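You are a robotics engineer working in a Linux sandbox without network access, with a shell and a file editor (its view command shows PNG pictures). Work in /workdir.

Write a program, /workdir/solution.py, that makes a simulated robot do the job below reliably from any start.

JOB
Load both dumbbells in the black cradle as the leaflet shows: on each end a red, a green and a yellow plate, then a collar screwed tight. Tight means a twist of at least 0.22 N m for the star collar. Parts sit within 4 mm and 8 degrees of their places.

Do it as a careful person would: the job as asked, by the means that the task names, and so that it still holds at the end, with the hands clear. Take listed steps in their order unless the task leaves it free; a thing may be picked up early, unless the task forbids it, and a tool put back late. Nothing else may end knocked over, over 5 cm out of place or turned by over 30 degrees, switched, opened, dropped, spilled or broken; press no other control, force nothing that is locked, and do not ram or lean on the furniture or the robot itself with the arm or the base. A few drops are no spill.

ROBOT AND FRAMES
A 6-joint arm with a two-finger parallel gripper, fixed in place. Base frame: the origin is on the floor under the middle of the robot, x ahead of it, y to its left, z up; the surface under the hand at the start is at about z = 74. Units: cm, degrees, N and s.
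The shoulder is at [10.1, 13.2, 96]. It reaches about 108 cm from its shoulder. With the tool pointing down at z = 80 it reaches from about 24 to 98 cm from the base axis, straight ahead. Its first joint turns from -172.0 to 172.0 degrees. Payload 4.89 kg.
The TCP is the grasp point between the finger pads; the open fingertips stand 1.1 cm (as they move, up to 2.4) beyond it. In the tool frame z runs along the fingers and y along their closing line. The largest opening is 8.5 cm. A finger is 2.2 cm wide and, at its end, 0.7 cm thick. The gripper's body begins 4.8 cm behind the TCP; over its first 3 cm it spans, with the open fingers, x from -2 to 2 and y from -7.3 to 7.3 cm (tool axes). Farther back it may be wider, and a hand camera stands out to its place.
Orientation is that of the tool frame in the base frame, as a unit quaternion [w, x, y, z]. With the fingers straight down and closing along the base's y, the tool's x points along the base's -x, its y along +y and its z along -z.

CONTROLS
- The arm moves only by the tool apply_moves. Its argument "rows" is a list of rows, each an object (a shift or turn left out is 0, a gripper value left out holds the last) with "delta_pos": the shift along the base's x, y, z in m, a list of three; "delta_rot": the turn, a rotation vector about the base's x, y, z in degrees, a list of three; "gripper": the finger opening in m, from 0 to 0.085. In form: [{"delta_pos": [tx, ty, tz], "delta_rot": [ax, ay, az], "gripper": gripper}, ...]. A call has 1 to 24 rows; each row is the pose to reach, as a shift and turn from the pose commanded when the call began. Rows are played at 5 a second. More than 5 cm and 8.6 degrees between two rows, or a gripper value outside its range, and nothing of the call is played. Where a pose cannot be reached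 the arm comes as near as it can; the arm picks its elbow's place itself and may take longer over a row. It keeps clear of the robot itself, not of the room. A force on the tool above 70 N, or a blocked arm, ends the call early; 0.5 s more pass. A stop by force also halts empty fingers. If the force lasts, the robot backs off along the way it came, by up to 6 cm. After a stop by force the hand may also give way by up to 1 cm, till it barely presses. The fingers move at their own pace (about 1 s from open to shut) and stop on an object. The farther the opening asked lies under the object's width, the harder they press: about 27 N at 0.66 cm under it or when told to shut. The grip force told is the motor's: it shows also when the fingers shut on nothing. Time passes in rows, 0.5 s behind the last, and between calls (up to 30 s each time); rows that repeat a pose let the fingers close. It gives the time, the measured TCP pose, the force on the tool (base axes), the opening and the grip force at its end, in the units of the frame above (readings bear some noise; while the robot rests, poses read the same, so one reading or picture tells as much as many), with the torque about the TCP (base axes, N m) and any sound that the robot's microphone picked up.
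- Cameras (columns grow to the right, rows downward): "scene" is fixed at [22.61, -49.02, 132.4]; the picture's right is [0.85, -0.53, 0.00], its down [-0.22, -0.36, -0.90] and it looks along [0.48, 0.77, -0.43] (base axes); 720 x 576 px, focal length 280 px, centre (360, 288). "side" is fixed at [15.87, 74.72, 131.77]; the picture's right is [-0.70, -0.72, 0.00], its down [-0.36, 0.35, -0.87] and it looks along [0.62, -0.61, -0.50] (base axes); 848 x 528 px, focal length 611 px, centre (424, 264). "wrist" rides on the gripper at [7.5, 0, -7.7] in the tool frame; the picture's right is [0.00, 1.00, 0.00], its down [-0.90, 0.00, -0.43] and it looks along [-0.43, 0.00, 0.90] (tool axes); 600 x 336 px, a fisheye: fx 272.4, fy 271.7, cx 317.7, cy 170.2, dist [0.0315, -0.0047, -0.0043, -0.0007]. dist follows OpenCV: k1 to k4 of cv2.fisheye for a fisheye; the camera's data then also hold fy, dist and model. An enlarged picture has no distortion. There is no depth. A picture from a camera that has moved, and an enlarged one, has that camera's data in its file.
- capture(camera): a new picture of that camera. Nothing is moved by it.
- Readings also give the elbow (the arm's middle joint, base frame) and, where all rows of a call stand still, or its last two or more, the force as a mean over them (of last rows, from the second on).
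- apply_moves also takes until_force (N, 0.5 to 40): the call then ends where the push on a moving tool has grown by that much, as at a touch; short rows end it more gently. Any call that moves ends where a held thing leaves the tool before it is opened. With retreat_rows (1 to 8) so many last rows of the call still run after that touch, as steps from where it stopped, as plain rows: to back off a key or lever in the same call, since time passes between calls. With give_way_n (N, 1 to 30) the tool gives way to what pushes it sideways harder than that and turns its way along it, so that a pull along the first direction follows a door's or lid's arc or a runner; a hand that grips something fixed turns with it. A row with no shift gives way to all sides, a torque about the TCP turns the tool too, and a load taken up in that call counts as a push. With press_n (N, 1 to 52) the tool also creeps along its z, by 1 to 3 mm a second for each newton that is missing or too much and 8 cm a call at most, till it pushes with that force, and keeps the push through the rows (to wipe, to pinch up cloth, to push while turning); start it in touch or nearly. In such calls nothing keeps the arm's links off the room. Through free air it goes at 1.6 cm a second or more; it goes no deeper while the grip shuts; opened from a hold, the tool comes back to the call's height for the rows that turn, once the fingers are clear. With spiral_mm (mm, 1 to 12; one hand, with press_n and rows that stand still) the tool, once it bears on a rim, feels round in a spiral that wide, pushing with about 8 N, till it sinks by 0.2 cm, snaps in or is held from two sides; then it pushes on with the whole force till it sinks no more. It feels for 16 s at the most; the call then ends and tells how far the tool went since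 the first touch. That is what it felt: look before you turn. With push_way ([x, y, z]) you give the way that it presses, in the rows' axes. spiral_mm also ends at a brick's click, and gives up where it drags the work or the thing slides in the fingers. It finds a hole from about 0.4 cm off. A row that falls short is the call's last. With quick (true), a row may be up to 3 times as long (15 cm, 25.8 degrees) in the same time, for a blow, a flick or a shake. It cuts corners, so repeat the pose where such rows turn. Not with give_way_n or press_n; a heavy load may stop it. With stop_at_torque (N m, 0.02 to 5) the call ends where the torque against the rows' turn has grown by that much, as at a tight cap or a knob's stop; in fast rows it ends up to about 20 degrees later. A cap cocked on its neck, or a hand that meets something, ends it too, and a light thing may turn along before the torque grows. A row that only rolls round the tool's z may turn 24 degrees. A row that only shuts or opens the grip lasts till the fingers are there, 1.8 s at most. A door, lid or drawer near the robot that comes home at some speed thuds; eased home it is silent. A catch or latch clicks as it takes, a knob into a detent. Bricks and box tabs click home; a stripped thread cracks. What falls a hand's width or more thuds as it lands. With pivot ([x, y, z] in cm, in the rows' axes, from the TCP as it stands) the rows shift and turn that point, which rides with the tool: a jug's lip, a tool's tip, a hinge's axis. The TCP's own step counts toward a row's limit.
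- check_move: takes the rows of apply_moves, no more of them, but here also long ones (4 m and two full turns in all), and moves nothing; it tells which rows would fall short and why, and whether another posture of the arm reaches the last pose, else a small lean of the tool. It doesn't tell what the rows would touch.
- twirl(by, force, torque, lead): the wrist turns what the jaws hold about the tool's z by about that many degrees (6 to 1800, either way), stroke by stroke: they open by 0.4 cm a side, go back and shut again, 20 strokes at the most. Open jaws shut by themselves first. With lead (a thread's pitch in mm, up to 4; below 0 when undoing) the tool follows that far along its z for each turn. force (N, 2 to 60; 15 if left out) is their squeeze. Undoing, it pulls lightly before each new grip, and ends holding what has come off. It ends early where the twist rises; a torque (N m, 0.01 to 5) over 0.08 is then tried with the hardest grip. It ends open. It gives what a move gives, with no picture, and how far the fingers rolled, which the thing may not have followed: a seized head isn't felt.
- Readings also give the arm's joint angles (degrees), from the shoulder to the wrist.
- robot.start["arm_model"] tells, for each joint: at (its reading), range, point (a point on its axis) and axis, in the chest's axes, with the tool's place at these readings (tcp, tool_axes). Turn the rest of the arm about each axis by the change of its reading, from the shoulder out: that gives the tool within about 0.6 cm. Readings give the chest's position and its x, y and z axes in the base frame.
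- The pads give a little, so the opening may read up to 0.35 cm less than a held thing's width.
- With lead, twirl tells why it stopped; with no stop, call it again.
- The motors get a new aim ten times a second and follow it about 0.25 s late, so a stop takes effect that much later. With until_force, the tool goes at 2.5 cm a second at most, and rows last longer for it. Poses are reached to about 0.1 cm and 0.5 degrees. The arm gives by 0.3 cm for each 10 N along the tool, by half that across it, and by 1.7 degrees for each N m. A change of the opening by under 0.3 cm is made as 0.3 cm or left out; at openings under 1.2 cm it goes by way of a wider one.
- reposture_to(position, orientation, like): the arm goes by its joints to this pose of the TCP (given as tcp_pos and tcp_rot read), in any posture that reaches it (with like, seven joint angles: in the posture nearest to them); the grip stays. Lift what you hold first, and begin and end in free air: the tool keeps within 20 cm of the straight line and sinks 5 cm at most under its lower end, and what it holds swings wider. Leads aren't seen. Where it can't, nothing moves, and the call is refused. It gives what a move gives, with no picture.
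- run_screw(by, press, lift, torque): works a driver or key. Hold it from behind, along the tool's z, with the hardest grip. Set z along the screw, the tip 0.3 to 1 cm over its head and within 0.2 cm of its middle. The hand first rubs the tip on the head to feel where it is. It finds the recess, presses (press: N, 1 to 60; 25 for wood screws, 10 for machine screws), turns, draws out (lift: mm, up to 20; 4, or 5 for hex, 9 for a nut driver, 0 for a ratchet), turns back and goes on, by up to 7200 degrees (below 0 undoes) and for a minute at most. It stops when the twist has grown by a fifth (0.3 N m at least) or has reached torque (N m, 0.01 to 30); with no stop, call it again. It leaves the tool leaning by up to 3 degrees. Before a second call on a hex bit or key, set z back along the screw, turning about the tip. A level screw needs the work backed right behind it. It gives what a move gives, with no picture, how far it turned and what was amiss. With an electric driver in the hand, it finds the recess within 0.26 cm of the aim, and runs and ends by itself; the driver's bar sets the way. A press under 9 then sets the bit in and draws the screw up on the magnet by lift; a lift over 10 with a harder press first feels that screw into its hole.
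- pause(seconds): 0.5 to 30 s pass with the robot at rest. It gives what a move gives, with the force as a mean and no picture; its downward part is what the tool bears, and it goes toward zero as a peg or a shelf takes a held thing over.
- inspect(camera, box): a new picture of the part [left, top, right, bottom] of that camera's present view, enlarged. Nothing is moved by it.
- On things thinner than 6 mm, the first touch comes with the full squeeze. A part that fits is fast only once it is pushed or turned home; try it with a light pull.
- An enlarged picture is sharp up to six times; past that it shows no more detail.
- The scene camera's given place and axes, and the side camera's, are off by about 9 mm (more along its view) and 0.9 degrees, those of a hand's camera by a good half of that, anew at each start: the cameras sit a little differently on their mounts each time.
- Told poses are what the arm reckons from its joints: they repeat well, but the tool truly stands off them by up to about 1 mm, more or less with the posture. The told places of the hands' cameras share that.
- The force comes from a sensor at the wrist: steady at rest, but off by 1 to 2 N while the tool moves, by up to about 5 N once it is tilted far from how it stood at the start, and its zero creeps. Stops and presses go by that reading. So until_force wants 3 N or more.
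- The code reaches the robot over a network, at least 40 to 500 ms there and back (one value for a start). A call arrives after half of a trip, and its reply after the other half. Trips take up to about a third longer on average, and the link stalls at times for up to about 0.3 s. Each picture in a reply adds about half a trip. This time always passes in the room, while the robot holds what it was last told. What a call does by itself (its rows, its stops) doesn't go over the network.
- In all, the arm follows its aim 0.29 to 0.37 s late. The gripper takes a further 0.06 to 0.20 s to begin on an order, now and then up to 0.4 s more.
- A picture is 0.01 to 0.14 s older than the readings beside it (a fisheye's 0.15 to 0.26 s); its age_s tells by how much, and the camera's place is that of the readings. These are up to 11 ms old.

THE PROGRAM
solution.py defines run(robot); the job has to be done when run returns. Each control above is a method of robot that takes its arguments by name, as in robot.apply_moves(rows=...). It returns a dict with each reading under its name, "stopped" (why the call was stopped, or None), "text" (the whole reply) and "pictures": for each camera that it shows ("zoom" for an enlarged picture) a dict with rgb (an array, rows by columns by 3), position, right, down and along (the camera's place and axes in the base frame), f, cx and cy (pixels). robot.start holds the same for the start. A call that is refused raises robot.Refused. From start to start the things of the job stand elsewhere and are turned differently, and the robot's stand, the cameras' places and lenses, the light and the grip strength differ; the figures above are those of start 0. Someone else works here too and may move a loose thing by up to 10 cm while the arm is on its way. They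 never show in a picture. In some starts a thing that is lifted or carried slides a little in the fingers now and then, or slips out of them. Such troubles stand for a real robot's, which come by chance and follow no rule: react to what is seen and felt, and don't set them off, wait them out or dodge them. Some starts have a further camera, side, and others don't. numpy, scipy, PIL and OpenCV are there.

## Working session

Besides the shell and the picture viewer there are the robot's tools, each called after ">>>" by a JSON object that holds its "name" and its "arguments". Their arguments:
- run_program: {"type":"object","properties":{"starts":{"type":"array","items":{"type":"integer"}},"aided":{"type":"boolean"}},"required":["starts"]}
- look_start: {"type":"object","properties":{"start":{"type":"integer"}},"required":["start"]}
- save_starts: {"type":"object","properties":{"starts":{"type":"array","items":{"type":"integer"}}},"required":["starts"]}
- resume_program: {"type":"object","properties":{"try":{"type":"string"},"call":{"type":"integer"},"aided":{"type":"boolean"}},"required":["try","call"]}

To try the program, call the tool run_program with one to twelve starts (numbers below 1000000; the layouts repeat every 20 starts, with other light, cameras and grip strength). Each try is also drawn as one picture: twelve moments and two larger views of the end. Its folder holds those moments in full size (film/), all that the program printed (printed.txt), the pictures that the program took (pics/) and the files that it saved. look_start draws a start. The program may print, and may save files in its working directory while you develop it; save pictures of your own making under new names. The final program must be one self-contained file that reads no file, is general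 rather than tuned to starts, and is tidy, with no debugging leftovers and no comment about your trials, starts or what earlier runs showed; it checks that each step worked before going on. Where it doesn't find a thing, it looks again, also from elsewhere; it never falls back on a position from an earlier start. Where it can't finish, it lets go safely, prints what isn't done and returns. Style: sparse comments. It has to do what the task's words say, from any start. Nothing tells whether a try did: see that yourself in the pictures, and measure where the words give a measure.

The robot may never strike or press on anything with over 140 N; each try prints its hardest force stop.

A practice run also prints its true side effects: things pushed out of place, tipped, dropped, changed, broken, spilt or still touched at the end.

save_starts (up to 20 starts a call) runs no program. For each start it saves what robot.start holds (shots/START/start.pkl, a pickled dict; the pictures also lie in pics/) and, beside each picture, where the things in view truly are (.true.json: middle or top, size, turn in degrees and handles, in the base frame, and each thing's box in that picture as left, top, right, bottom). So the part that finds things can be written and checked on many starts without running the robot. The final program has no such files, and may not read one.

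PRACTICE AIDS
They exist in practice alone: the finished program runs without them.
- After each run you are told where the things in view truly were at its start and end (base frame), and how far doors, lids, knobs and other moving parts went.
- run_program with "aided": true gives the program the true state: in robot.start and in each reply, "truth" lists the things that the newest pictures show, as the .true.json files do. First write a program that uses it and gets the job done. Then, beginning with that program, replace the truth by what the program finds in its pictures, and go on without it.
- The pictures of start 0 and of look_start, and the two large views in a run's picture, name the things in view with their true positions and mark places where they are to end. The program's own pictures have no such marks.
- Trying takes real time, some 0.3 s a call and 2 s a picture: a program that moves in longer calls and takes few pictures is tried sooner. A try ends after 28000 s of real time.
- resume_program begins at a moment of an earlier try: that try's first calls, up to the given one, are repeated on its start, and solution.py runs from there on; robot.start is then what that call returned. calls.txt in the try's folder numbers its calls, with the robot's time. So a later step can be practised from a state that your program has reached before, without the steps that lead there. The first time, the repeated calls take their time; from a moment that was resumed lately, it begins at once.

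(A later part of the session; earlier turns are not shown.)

```bash
cd /workdir; grep -v "shot\|cradled\|racks" runs/018_start7/log.txt | sed -n 3,42p | cut -c1-200; echo; grep -v "shot\|cradled\|racks" runs/018_start9/log.txt | grep -B26 -A22 "TROUBLE" | cut -c1-190
```

```text
  22   34.3 edge, leaflet (-24.15 0.00) ([23.00 -9.75 0.00] 4.00)
  26   40.5 stock ((0.95 [-13.75 -27.75 2.10] -2.00) (0.94 [-13.50 22.00 2.10] -22.00)) ((0.82 [-19.57 -4.18 0.90] -30.09) (0.78 [-5.48 -23.21 0.90] -3.07) (0.58 [5.18 12.92 0.90] -16.17) (0.50 [14.45
  26   40.5 STEP bring_out_collar (2)
  28   51.0 collar ((0.81 [-5.54 -23.39 0.90] -4.38) (0.59 [14.54 13.94 0.90] -5.36) (0.58 [5.30 12.80 0.90] -18.54))
  28   51.0 TROUBLE a part lies where the hand has no room
  42   74.0 stock ((0.94 [-13.75 -28.50 2.10] -2.00) (0.94 [-13.50 22.00 2.10] -22.00)) ((0.83 [-19.57 -4.21 0.90] 30.10) (0.79 [-5.49 -23.19 0.90] -3.13) (0.60 [5.16 12.86 0.90] -17.02) (0.46 [14.43 
  42   74.0 STEP bring_out_collar (3)
  44   83.6 collar ((0.79 [5.37 12.93 0.90] -16.25) (0.49 [14.53 13.92 0.90] -3.70))
  44   83.6 grasp [14.60 13.77 2.45] (116.30 [0.00 -0.26 0.00]) [0.00 0.00 9.00] 7.00
  48   92.8 collar again [14.53 13.92 0.90] [14.53 14.37 0.90] -0.01 0.62 T bench [5.34 12.81 0.82] tool [-1.85 8.67 5.92] yaw 163.0 tilt 0
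  51   99.2 take -0.12 5.19 [0.38 1.34 0.53]
  57  113.8 set down [-15.91 37.85 2.45] 4.91 [0.01 0.03 -0.06]
  59  117.4 STEP bring_out_collar (2)
  62  124.0 collar ((0.81 [-5.51 -23.30 0.90] -4.03) (0.60 [5.28 12.84 0.90] -17.56))
  62  124.0 TROUBLE a part lies where the hand has no room
  76  147.4 stock ((0.94 [-13.50 21.75 2.10] -22.00) (0.94 [-13.75 -27.75 2.10] -2.00)) ((0.82 [-19.55 -4.20 0.90] -29.95) (0.79 [-5.51 -23.19 0.90] -2.75) (0.57 [5.19 12.84 0.90] -18.85) (0.54 [-15.9
  76  147.4 STEP bring_out_collar (2)
  78  156.7 collar ((0.80 [-5.53 -23.35 0.90] -3.75) (0.59 [5.26 12.86 0.90] -17.59))
  78  156.7 TROUBLE a part lies where the hand has no room
  92  180.1 stock ((0.94 [-13.75 -28.25 2.10] -2.00) (0.93 [-13.50 22.00 2.10] -22.00)) ((0.82 [-19.57 -4.22 0.90] 30.37) (0.79 [-5.50 -23.21 0.90] -3.69) (0.59 [-15.94 37.68 0.90] 0.64) (0.58 [5.19 1
  92  180.1 STEP bring_out_collar (3)
  94  190.1 collar ((0.81 [-5.56 -23.27 0.90] -4.31) (0.57 [5.31 13.03 0.90] -14.62))
  94  190.1 drag [5.31 13.03 0.90] [-9.66 2.59 0.00] (-165.00 [0.00 0.70 -0.00]) 0.20
 115  236.0 stock ((0.94 [-13.75 -27.50 2.10] -2.00) (0.94 [-13.50 21.75 2.10] -22.00)) ((0.83 [-19.56 -4.22 0.90] -29.66) (0.79 [-5.48 -23.20 0.90] -3.87) (0.79 [-3.46 15.47 0.90] -6.17) (0.56 [-16.0
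 115  236.0 STEP lay_bar (7.00)
 117  247.3 bar [-13.69 -27.70 2.10] -2.65 0.94
 117  247.3 grasp [-13.69 -27.70 2.85] (87.35 [0.00 0.00 0.00]) 5.50 1.50
 121  255.6 bar again [-13.87 -27.48 2.10] -2.28 0.58 T bench [-13.83 -27.76 2.02] tool [0.03 0.07 4.82] yaw 88.0 tilt 90
 124  262.0 take 0.10 2.77 [1.83 0.66 0.72]
 133  279.5 lowered 4.62 [0.06 -0.01 0.11] [4.27 -0.42 -2.02] [-0.09 -0.01 0.16] T bench [7.01 -0.29 10.42] tool [0.28 0.05 0.94] yaw -179.0 tilt 90
 138  289.1 STEP lay_bar (-7.00)
 140  292.3 bar [-13.33 22.13 2.10] -22.19 0.94
 140  292.3 grasp [-13.33 22.13 2.85] (67.81 [0.00 0.00 0.00]) 5.50 1.50
 144  300.5 bar again [-13.40 22.37 2.10] -22.04 0.67 T bench [-13.35 22.14 2.02] tool [-0.08 0.05 4.83] yaw 159.0 tilt 90
 147  307.2 take -0.19 2.77 [1.00 0.51 0.35]
 153  319.9 lowered 3.99 [0.05 0.00 0.05] [1.90 2.71 -2.55] [-0.05 0.02 0.01] T bench [-6.99 -0.27 10.42] tool [0.27 0.03 0.88] yaw 61.0 tilt 90
 158  329.1 STEP load_plate (red (7.00 1))
 158  329.1 plate plan [7.50 19.50 6.35] (0.50 12)
 160  332.0 racked [7.50 19.50 6.35] [7.56 19.49 6.35] [0.00 -0.00 0.26] 0.75
 164  340.0 take 0.12 1.40 [-0.01 0.89 0.79]

 298  632.8 feel_in 0 0 1.51 1.82 1.45 [2.17 -1.88 -3.82]
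 299  635.9 home -0.28 10.99 [2.93 -1.60 -5.40] T bench [6.70 -11.14 10.48] tool [1.01 -0.13 4.69] yaw -71.0 tilt 90
 301  640.1 STEP load_plate (green (-7.00 -1))
 301  640.1 plate plan [7.50 -37.50 5.55] (0.50 12)
 303  643.3 racked [7.50 -37.50 5.55] [7.48 -37.22 5.55] [-0.29 -0.00 -0.17] 0.67
 307  652.1 take 0.26 1.27 [-0.57 -0.38 0.37]
 311  660.1 plate in hand [0.67 0.08 4.74] [0.81 0.00 4.71] [-0.23 0.00 0.09] 0.88 [-0.31 -0.07 -4.91] T bench [-7.21 -15.23 10.48] tool [1.07 -0.09 4.68] yaw -29.0 tilt 90
 320  676.2 feel_in 0 0 4.99 0.93 1.45 [2.13 -4.94 -4.15]
 325  684.8 feel_in 0.20 0 4.96 0.73 1.45 [1.09 -4.46 -3.69]
 332  696.4 feel_in 0.20 60 5.44 0.66 1.45 [1.34 -4.64 -3.70]
 336  703.3 feel_in 0.20 120 4.00 0.62 1.45 [0.55 -3.30 -4.20]
 341  712.1 feel_in 0.20 180 5.39 0.84 1.45 [1.28 -4.39 -6.28]
 346  721.1 feel_in 0.20 240 4.02 0.96 1.45 [-0.22 -3.52 -6.30]
 351  730.0 feel_in 0.20 300 4.63 0.92 1.45 [0.95 -4.03 -3.77]
 355  737.1 feel_in 0.40 15 4.44 0.53 1.45 [-1.10 -4.24 -4.34]
 360  745.5 feel_in 0.40 45 4.40 0.54 1.45 [0.22 -4.70 -4.41]
 367  757.1 feel_in 0.40 75 6.95 0.59 1.45 [-0.56 -6.45 -4.39]
 371  764.0 feel_in 0.40 105 3.95 0.56 1.45 [-0.79 -4.05 -6.14]
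 377  774.0 feel_in 0.40 135 5.17 0.62 1.45 [0.78 -5.47 -4.56]
 381  780.8 feel_in 0.40 165 4.20 0.58 1.45 [-1.63 -3.50 -5.72]
 386  789.5 feel_in 0.40 195 4.37 0.71 1.45 [-0.61 -3.87 -6.55]
 393  801.5 feel_in 0.40 225 6.12 0.90 1.45 [-0.51 -5.72 -6.97]
 397  809.0 feel_in 0.40 255 4.14 0.94 1.45 [-1.57 -3.64 -6.52]
 403  819.7 feel_in 0.40 285 4.93 0.92 1.45 [-2.29 -4.53 -3.26]
 407  827.0 feel_in 0.40 315 4.67 0.83 1.45 [-1.03 -4.07 -4.02]
 413  836.9 feel_in 0.40 345 5.24 0.63 1.45 [1.14 -4.54 -3.73]
 415  839.6 TROUBLE the bore was not found by feel
 422  853.2 set down [7.30 -37.22 10.33] 4.35 [-0.01 -0.02 2.43]
 428  865.5 stack 7.00 1 red [7.01 7.52 10.40] 0.88
 428  865.5 stack 7.00 1 green [7.05 9.13 10.39] 0.56
 428  865.5 stack 7.00 1 yellow [7.00 7.77 10.40] 0.22
 428  865.5 stack -7.00 1 red [-7.09 7.02 10.40] 0.66
 428  865.5 stack -7.00 1 green [-7.04 8.69 10.39] 0.73
 428  865.5 stack -7.00 1 yellow [-7.01 7.15 10.40] 0.27
 430  868.7 stack 7.00 -1 red [7.00 -7.17 10.40] 0.79
 430  868.7 stack 7.00 -1 green [7.03 -11.01 10.39] 0.94
 430  868.7 stack 7.00 -1 yellow [7.00 -6.00 10.40] 0.00
 430  868.7 stack -7.00 -1 red [-7.04 -7.76 10.40] 0.88
 430  868.7 stack -7.00 -1 green [-7.00 -6.00 10.40] 0.00
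 438  882.6 stock () ((0.79 [-14.83 -15.02 0.90] -1.21) (0.76 [-17.26 7.30 0.90] 10.34) (0.69 [-9.97 14.98 0.90] -30.86) (0.63 [-22.10 -22.47 0.90] 9.55))
 438  882.6 STEP load_plate (green (-7.00 -1))
 438  882.6 plate plan [7.50 -37.50 5.55] (0.50 12)
 440  891.6 racked [7.50 -37.50 5.55] [7.42 -37.28 5.55] [-0.06 -0.00 -0.17] 0.60
 444  900.7 take -0.09 1.32 [-0.18 0.23 0.29]
 448  908.7 plate in hand [0.57 0.05 4.75] [0.81 0.00 4.71] [-0.02 0.00 0.03] 0.88 [-0.45 0.03 -5.16] T bench [-7.11 -15.13 10.48] tool [0.93 -0.03 4.70] yaw -3.0 tilt 90
 453  918.4 feel_in 0 0 4.92 1.04 1.45 [0.98 -4.97 -4.89]
 459  928.7 feel_in 0.20 0 5.06 0.86 1.45 [1.04 -4.16 -4.35]
 464  937.7 feel_in 0.20 60 4.38 0.91 1.45 [1.57 -4.18 -4.11]
 470  948.1 feel_in 0.20 120 5.82 0.90 1.45 [1.87 -5.12 -6.68]
```

```bash
cd /workdir && ls src dev && wc -l src/*.py && cat src/a_base.py src/e_arm.py
```

```text
dev:
base0.py
cal.pkl
coll.pkl
cr.npy
cr2.npy
dbg.py
ed.py
ex1.py
ex10.py
ex11.py
ex2.py
ex3.py
ex4.py
ex5.py
ex5h.py
ex6.py
ex7.py
ex8.py
ex9.py
exh.py
fitcr.py
fitcr2.py
fitp.py
kin0.py
lib.py
mont.py
n1.py
reach.py
survey.py
t1.py
t10.py
t11.py
t12.py
t13.py
t14.py
t15.py
t16.py
t17.py
t18.py
t19.py
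t2.py
t20.py
t21.py
t22.py
t23.py
t24.py
t25.py
t26.py
t27.py
t28.py
t29.py
t3.py
t4.py
t5.py
t6.py
t7.py
t8.py
t9.py
tri.py
vis0.py

src:
a_base.py
b_view.py
c_fit.py
d_find.py
e_arm.py
f_room.py
g_bench.py
h_job.py
z_run.py
   92 src/a_base.py
   98 src/b_view.py
  175 src/c_fit.py
  252 src/d_find.py
  225 src/e_arm.py
  143 src/f_room.py
  227 src/g_bench.py
  619 src/h_job.py
   11 src/z_run.py
 1842 total
"""Loads two dumbbells in their cradle: bars, red, green and yellow plates, then the collars.

Lengths are in cm, angles in degrees. All work is done in the bench frame: its origin is on the
table top under the middle of the cradle, x points away from the robot and y runs along the bars.
"""
from collections import Counter
from contextlib import suppress
from dataclasses import dataclass
from itertools import product

import cv2
import numpy as np
from scipy import ndimage, stats
from scipy.spatial import ConvexHull
from scipy.spatial.transform import Rotation

X, Y, Z = np.eye(3)
DOWN = np.diag([-1.0, 1.0, -1.0])
TABLE_GUESS = 74.0
CAMERA_AT = np.array([7.5, 0.0, -7.7])
CAMERA_TILT = 25.5
WIDE_ZOOM, PLATE_ZOOM, COLLAR_ZOOM = [190, 0, 446, 230], [198, 76, 438, 336], [208, 116, 428, 336]
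SAFE_Z, COLLAR_LEAN, STIFFNESS = 23.0, 55.0, 55.0

BAR_X, AXIS_Z = 7.0, 10.5
BAR_HALF, FLANGE_D, BAR_LYING_Z = 13.1, 6.8, 2.1
BAR_WIDTHS, COLLAR_WIDTHS = (2.3, 3.1), (4.8, 6.1)
RACK_X, RACK_Y, RACK_FLOOR = 7.5, (19.5, 41.5), 0.6
WORK_Y, OVERHANG_MARGIN = 43.0, 1.1
COLLAR_H, COLLAR_TIPS, COLLAR_SEAT, PITCH, TIGHT = 1.8, 5.75, 11.5, 0.6, 0.28


@dataclass(frozen=True)
class Plate:
    """seat and release are distances from a bar's middle; tips is how near the fingertips come to the centre."""
    colour: str
    radius: float
    thick: float
    seat: float
    release: float
    tips: float

    @property
    def widths(self):
        return self.thick - 0.4, self.thick + 0.3


RED = Plate('red', 5.75, 1.4, 7.5, 7.5, 2.8)
GREEN = Plate('green', 4.95, 1.3, 8.85, 11.0, 2.4)
YELLOW = Plate('yellow', 3.95, 1.1, 10.05, 11.9, 1.8)
PLATES = (RED, GREEN, YELLOW)
ENDS = [(x, side) for side in (1, -1) for x in (BAR_X, -BAR_X)]


class Trouble(Exception):
    """A step did not work out."""


def vec(*values):
    return np.array(values, float)


def unit(v):
    return v / (np.linalg.norm(v) + 1e-12)


def rot(axis, degrees):
    return Rotation.from_rotvec(unit(np.asarray(axis, float)) * degrees, degrees=True).as_matrix()


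def turn_between(a, b):
    return Rotation.from_matrix(b @ a.T).as_rotvec(degrees=True)


def wrap(angle, period):
    return (angle + period / 2) % period - period / 2


class Frame:
    def __init__(self, origin=(0, 0, TABLE_GUESS), yaw=0.0):
        self.origin, self.yaw, self.R = np.array(origin, float), yaw, rot(Z, yaw)

    def local(self, p):
        return (np.asarray(p, float) - self.origin) @ self.R

    def world(self, p):
        return np.asarray(p, float) @ self.R.T + self.origin

    def moved(self, shift, yaw=0.0):
        return Frame(self.world(shift), self.yaw + yaw)


# ---------------------------------------------------------------- arm

def fingertip(opening):
    """How far the fingertips stand beyond the TCP."""
    return 2.4 - 5.7 * (1 - np.sqrt(1 - ((opening / 2 - 0.62) / 5.7) ** 2))


def hand(yaw, lean=0.0, roll=0.0):
    """Tool axes: fingers down, leaning so that the camera rises (lean) or sideways (roll)."""
    return rot(Z, yaw) @ rot(Y, lean) @ rot(X, roll) @ DOWN


def split_yaw(R):
    _, _, z, w = Rotation.from_matrix(R @ DOWN).as_quat()
    yaw = wrap(np.degrees(2 * np.arctan2(z, w)), 360)
    return yaw, Rotation.from_matrix(rot(Z, -yaw) @ R @ DOWN).as_rotvec()


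def blend(a, b, t):
    """Orientation between a and b that never winds the wrist through its back."""
    (yaw_a, swing_a), (yaw_b, swing_b) = split_yaw(a), split_yaw(b)
    swing = Rotation.from_rotvec(swing_a + t * (swing_b - swing_a)).as_matrix()
    return rot(Z, yaw_a + t * (yaw_b - yaw_a)) @ swing @ DOWN


class Kinematics:
    def __init__(self, start):
        model = start['arm_model']
        self.used = [i for i, axis in enumerate(model['axis']) if np.any(axis)]
        chest = np.array(start['chest axes'], float).T
        origin = np.array(start['chest position'], float)
        self.zero = np.array(model['at'])[self.used]
        self.low, self.high = np.array(model['range'])[self.used].T + [[3], [-3]]
        self.points = np.array(model['point'])[self.used] @ chest.T + origin
        self.axes = np.array([unit(chest @ model['axis'][i]) for i in self.used])
        self.tcp, self.tool = chest @ model['tcp'] + origin, chest @ np.array(model['tool_axes']).T

    def forward(self, q):
        turns = Rotation.from_rotvec(self.axes * (q - self.zero)[:, None], degrees=True).as_matrix()
        R, t, points, axes = np.eye(3), np.zeros(3), [], []
        for turn, point, axis in zip(turns, self.points, self.axes):
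            points.append(R @ point + t)
            axes.append(R @ axis)
            R, t = R @ turn, t + R @ (point - turn @ point)
        return R @ self.tcp + t, R @ self.tool, np.array(points), np.array(axes)

    def inverse(self, p, R, q):
        last = np.inf
        for count in range(40):
            tcp, tool, points, axes = self.forward(q)
            error = np.r_[p - tcp, 30 * np.radians(turn_between(tool, R))]
            size = np.linalg.norm(error)
            if size < 0.05:
                return q
            if count > 8 and size > 0.97 * last:
                break
            J, last = np.r_[np.cross(axes, tcp - points).T, 30 * axes.T], size
            step = np.degrees(np.linalg.solve(J.T @ J + 0.5 * np.eye(len(q)), J.T @ error))
            q = np.clip(q + step * min(1, 25 / abs(step).max()), self.low, self.high)
        return None

    def posture(self, p, R, q=None):
        """Joint angles for a pose in the base frame, or None where it is out of easy reach; q is a guess."""
        if q is None:
            q, swing = self.zero.copy(), np.degrees(np.arctan2(p[1], p[0]) - np.arctan2(self.tcp[1], self.tcp[0]))
            q[0] += swing
            q[-1] += swing - split_yaw(R)[0] + split_yaw(self.tool)[0]
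        q = self.inverse(p, R, q)
        return q if q is not None and q[2] < 148 and 12 < q[4] < 168 else None


class Arm:
    """Moves the tool in the bench frame. p and R are the pose aimed at, at and axes the measured one."""

    def __init__(self, robot):
        self.robot, self.frame, self.eye, self.fault = robot, Frame(), np.zeros(6), None
        self.kinematics = Kinematics(robot.start)
        self.read(robot.start)
        self.sync()

    def read(self, reply):
        self.reply = reply
        w, x, y, z = reply['tcp_rot']
        self.at = self.frame.local(reply['tcp_pos'])
        self.axes = self.frame.R.T @ Rotation.from_quat([x, y, z, w]).as_matrix()
        self.force = np.array(reply.get('mean force', reply['wrist_force'])) @ self.frame.R
        self.torque = np.array(reply['ft_torque']) @ self.frame.R
        self.opening = reply['gripper_width']

    def sync(self):
        self.p, self.R = self.at.copy(), self.axes.copy()

    def use_frame(self, frame):
        self.frame = frame
        self.read(self.reply)
        self.sync()

    def joints(self, p, R, guess=None):
        return self.kinematics.posture(self.frame.world(p), self.frame.R @ R, guess)

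    def play(self, poses, **options):
        """Plays (p, R, opening) poses; tells whether all of them ran, and keeps why not in fault."""
        for first in range(0, len(poses), 24):
            chunk, rows = poses[first:first + 24], []
            for p, R, opening in chunk:
                rows.append({'delta_pos': (self.frame.R @ (p - self.p) / 100).tolist(),
                             'delta_rot': (self.frame.R @ turn_between(self.R, R)).tolist()})
                if opening is not None:
                    rows[-1]['gripper'] = opening / 100
            try:
                self.read(self.robot.apply_moves(rows=rows, **options))
                short = any(key.startswith('out of reach') for key in self.reply)
                self.fault = self.reply['stopped'] or ('the arm fell short' if short else None)
            except self.robot.Refused as refusal:
                self.fault = f'a move was refused: {refusal}'
            if self.fault:
                self.sync()
                return False
            self.p, self.R = chunk[-1][:2]
        return True

    def line(self, start, end, opening=None, step=4.0):
        """Rows from one (p, R) to another, easing in and out."""
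        (p0, R0), (p1, R1) = start, end
        turn = sum(np.linalg.norm(turn_between(blend(R0, R1, t), blend(R0, R1, t + 0.25)))
                   for t in (0, 0.25, 0.5, 0.75))
        length = max(np.linalg.norm(p1 - p0) / step, turn / 7.5)
        count = int(np.ceil(length + (1.5 if length > 1.5 else 1e-6)))
        speed = np.minimum(np.minimum(np.arange(count) + 1, count - np.arange(count)) / 2, 1)
        return [(p0 + t * (p1 - p0), blend(R0, R1, t), opening) for t in np.cumsum(speed) / speed.sum()]

    def move(self, p=None, R=None, opening=None, step=4.0, rest=0, **options):
        end = self.p if p is None else np.array(p, float), self.R if R is None else R
        poses = self.line((self.p, self.R), end, opening, step)
        return self.play(poses + poses[-1:] * rest, **options)

    def go(self, p=None, R=None, opening=None, step=4.0, rest=1):
        """A move through free air."""
        if not self.move(p, R, opening, step, rest):
            raise Trouble(self.fault)
        self.sync()

    def inward(self, p):
        return unit((self.frame.local(self.kinematics.points[0]) - p) * (1, 1, 0))

    def overhead(self, p, R, height=SAFE_Z):
        """The point above p, drawn in toward the robot as far as reach demands."""
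        for pull in range(0, 13, 2):
            point = vec(*p[:2], max(height, p[2])) + pull * self.inward(p)
            if self.joints(point, R) is not None:
                return point
        return vec(*p[:2], max(height, p[2]))

    def can_follow(self, stops):
        """Whether the arm can go from one (p, R) to the next without stretching out more than at the ends."""
        q, elbows = None, []
        for a, b in zip(stops, stops[1:]):
            for p, R, _ in self.line(a, b)[::2]:
                q = self.joints(p, R, q)
                if q is None:
                    return False
                elbows.append(q[2])
        return min(elbows) >= min(25, elbows[0] - 3, elbows[-1] - 3)

    def route(self, start, end):
        """Stops between two (p, R): by way of points nearer to the robot, or of an upright hand, where need be."""
        (p0, R0), (p1, R1) = start, end
        for upright in (False, True):
            for pull in (0, 7, 14, 21):
                a, b = p0 + pull * self.inward(p0), p1 + pull * self.inward(p1)
                middle = [(a, hand(split_yaw(R0)[0])), (b, hand(split_yaw(R1)[0]))] * upright
                stops = [(a, R0)] * (pull > 0) + middle + [(b, R1)] * (pull > 0) + [end]
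                if self.can_follow([start, *stops]):
                    return stops
        return [end]

    def cross(self, p, R, opening=None, step=4.0, rest=0):
        stops = self.route((self.p, self.R), (p, R))
        for stop in stops:
            self.go(*stop, opening, step, rest if stop is stops[-1] else 0)

    def rise(self, height=SAFE_Z):
        if self.p[2] < height - 1:
            self.go(self.overhead(self.p, self.R, height), rest=0)

    def travel(self, p, R, opening=None, height=SAFE_Z, rest=1):
        """Up, across and down to a pose."""
        self.rise(height)
        if p[2] < height - 1:
            self.cross(self.overhead(p, R, height), R, opening)
            self.go(p, R, opening, rest=rest)
        else:
            self.cross(p, R, opening, rest=rest)

    def grip(self, opening):
        self.play([(self.p, self.R, opening)] * 4)

    def press(self, p, limit, step):
        """Moves toward p till something pushes back with about the limit; gives that push."""
        start, R, way, free = self.p, self.R, unit(p - self.p), self.force.copy()
        push, touched = 0.0, False
        for _ in range(20):
            left = (p - self.p) @ way
            if push > 0.7 * limit or left < 0.02:
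                break
            if touched or push > 0.3 * limit:
                touched = False
                if not self.move(self.p + way * min(left, (limit - push) / STIFFNESS + 0.02), rest=2):
                    raise Trouble(self.fault)
            elif not self.move(p, step=step, rest=2, until_force=limit):
                if 'as was asked' not in self.fault:
                    raise Trouble(self.fault)
                self.p, self.R, touched = start + way * ((self.at - start) @ way), R, True
            push = float((free - self.force) @ way)
        return push

    def view(self, box=None):
        """A new wrist picture, whole or enlarged."""
        if box is None:
            picture = self.robot.capture(camera='wrist')['pictures']['wrist']
        else:
            picture = self.robot.inspect(camera='wrist', box=box)['pictures']['zoom']
        return View(picture, self.frame, self.eye, placed(finger_parts(self.opening), self.at, self.axes))
```

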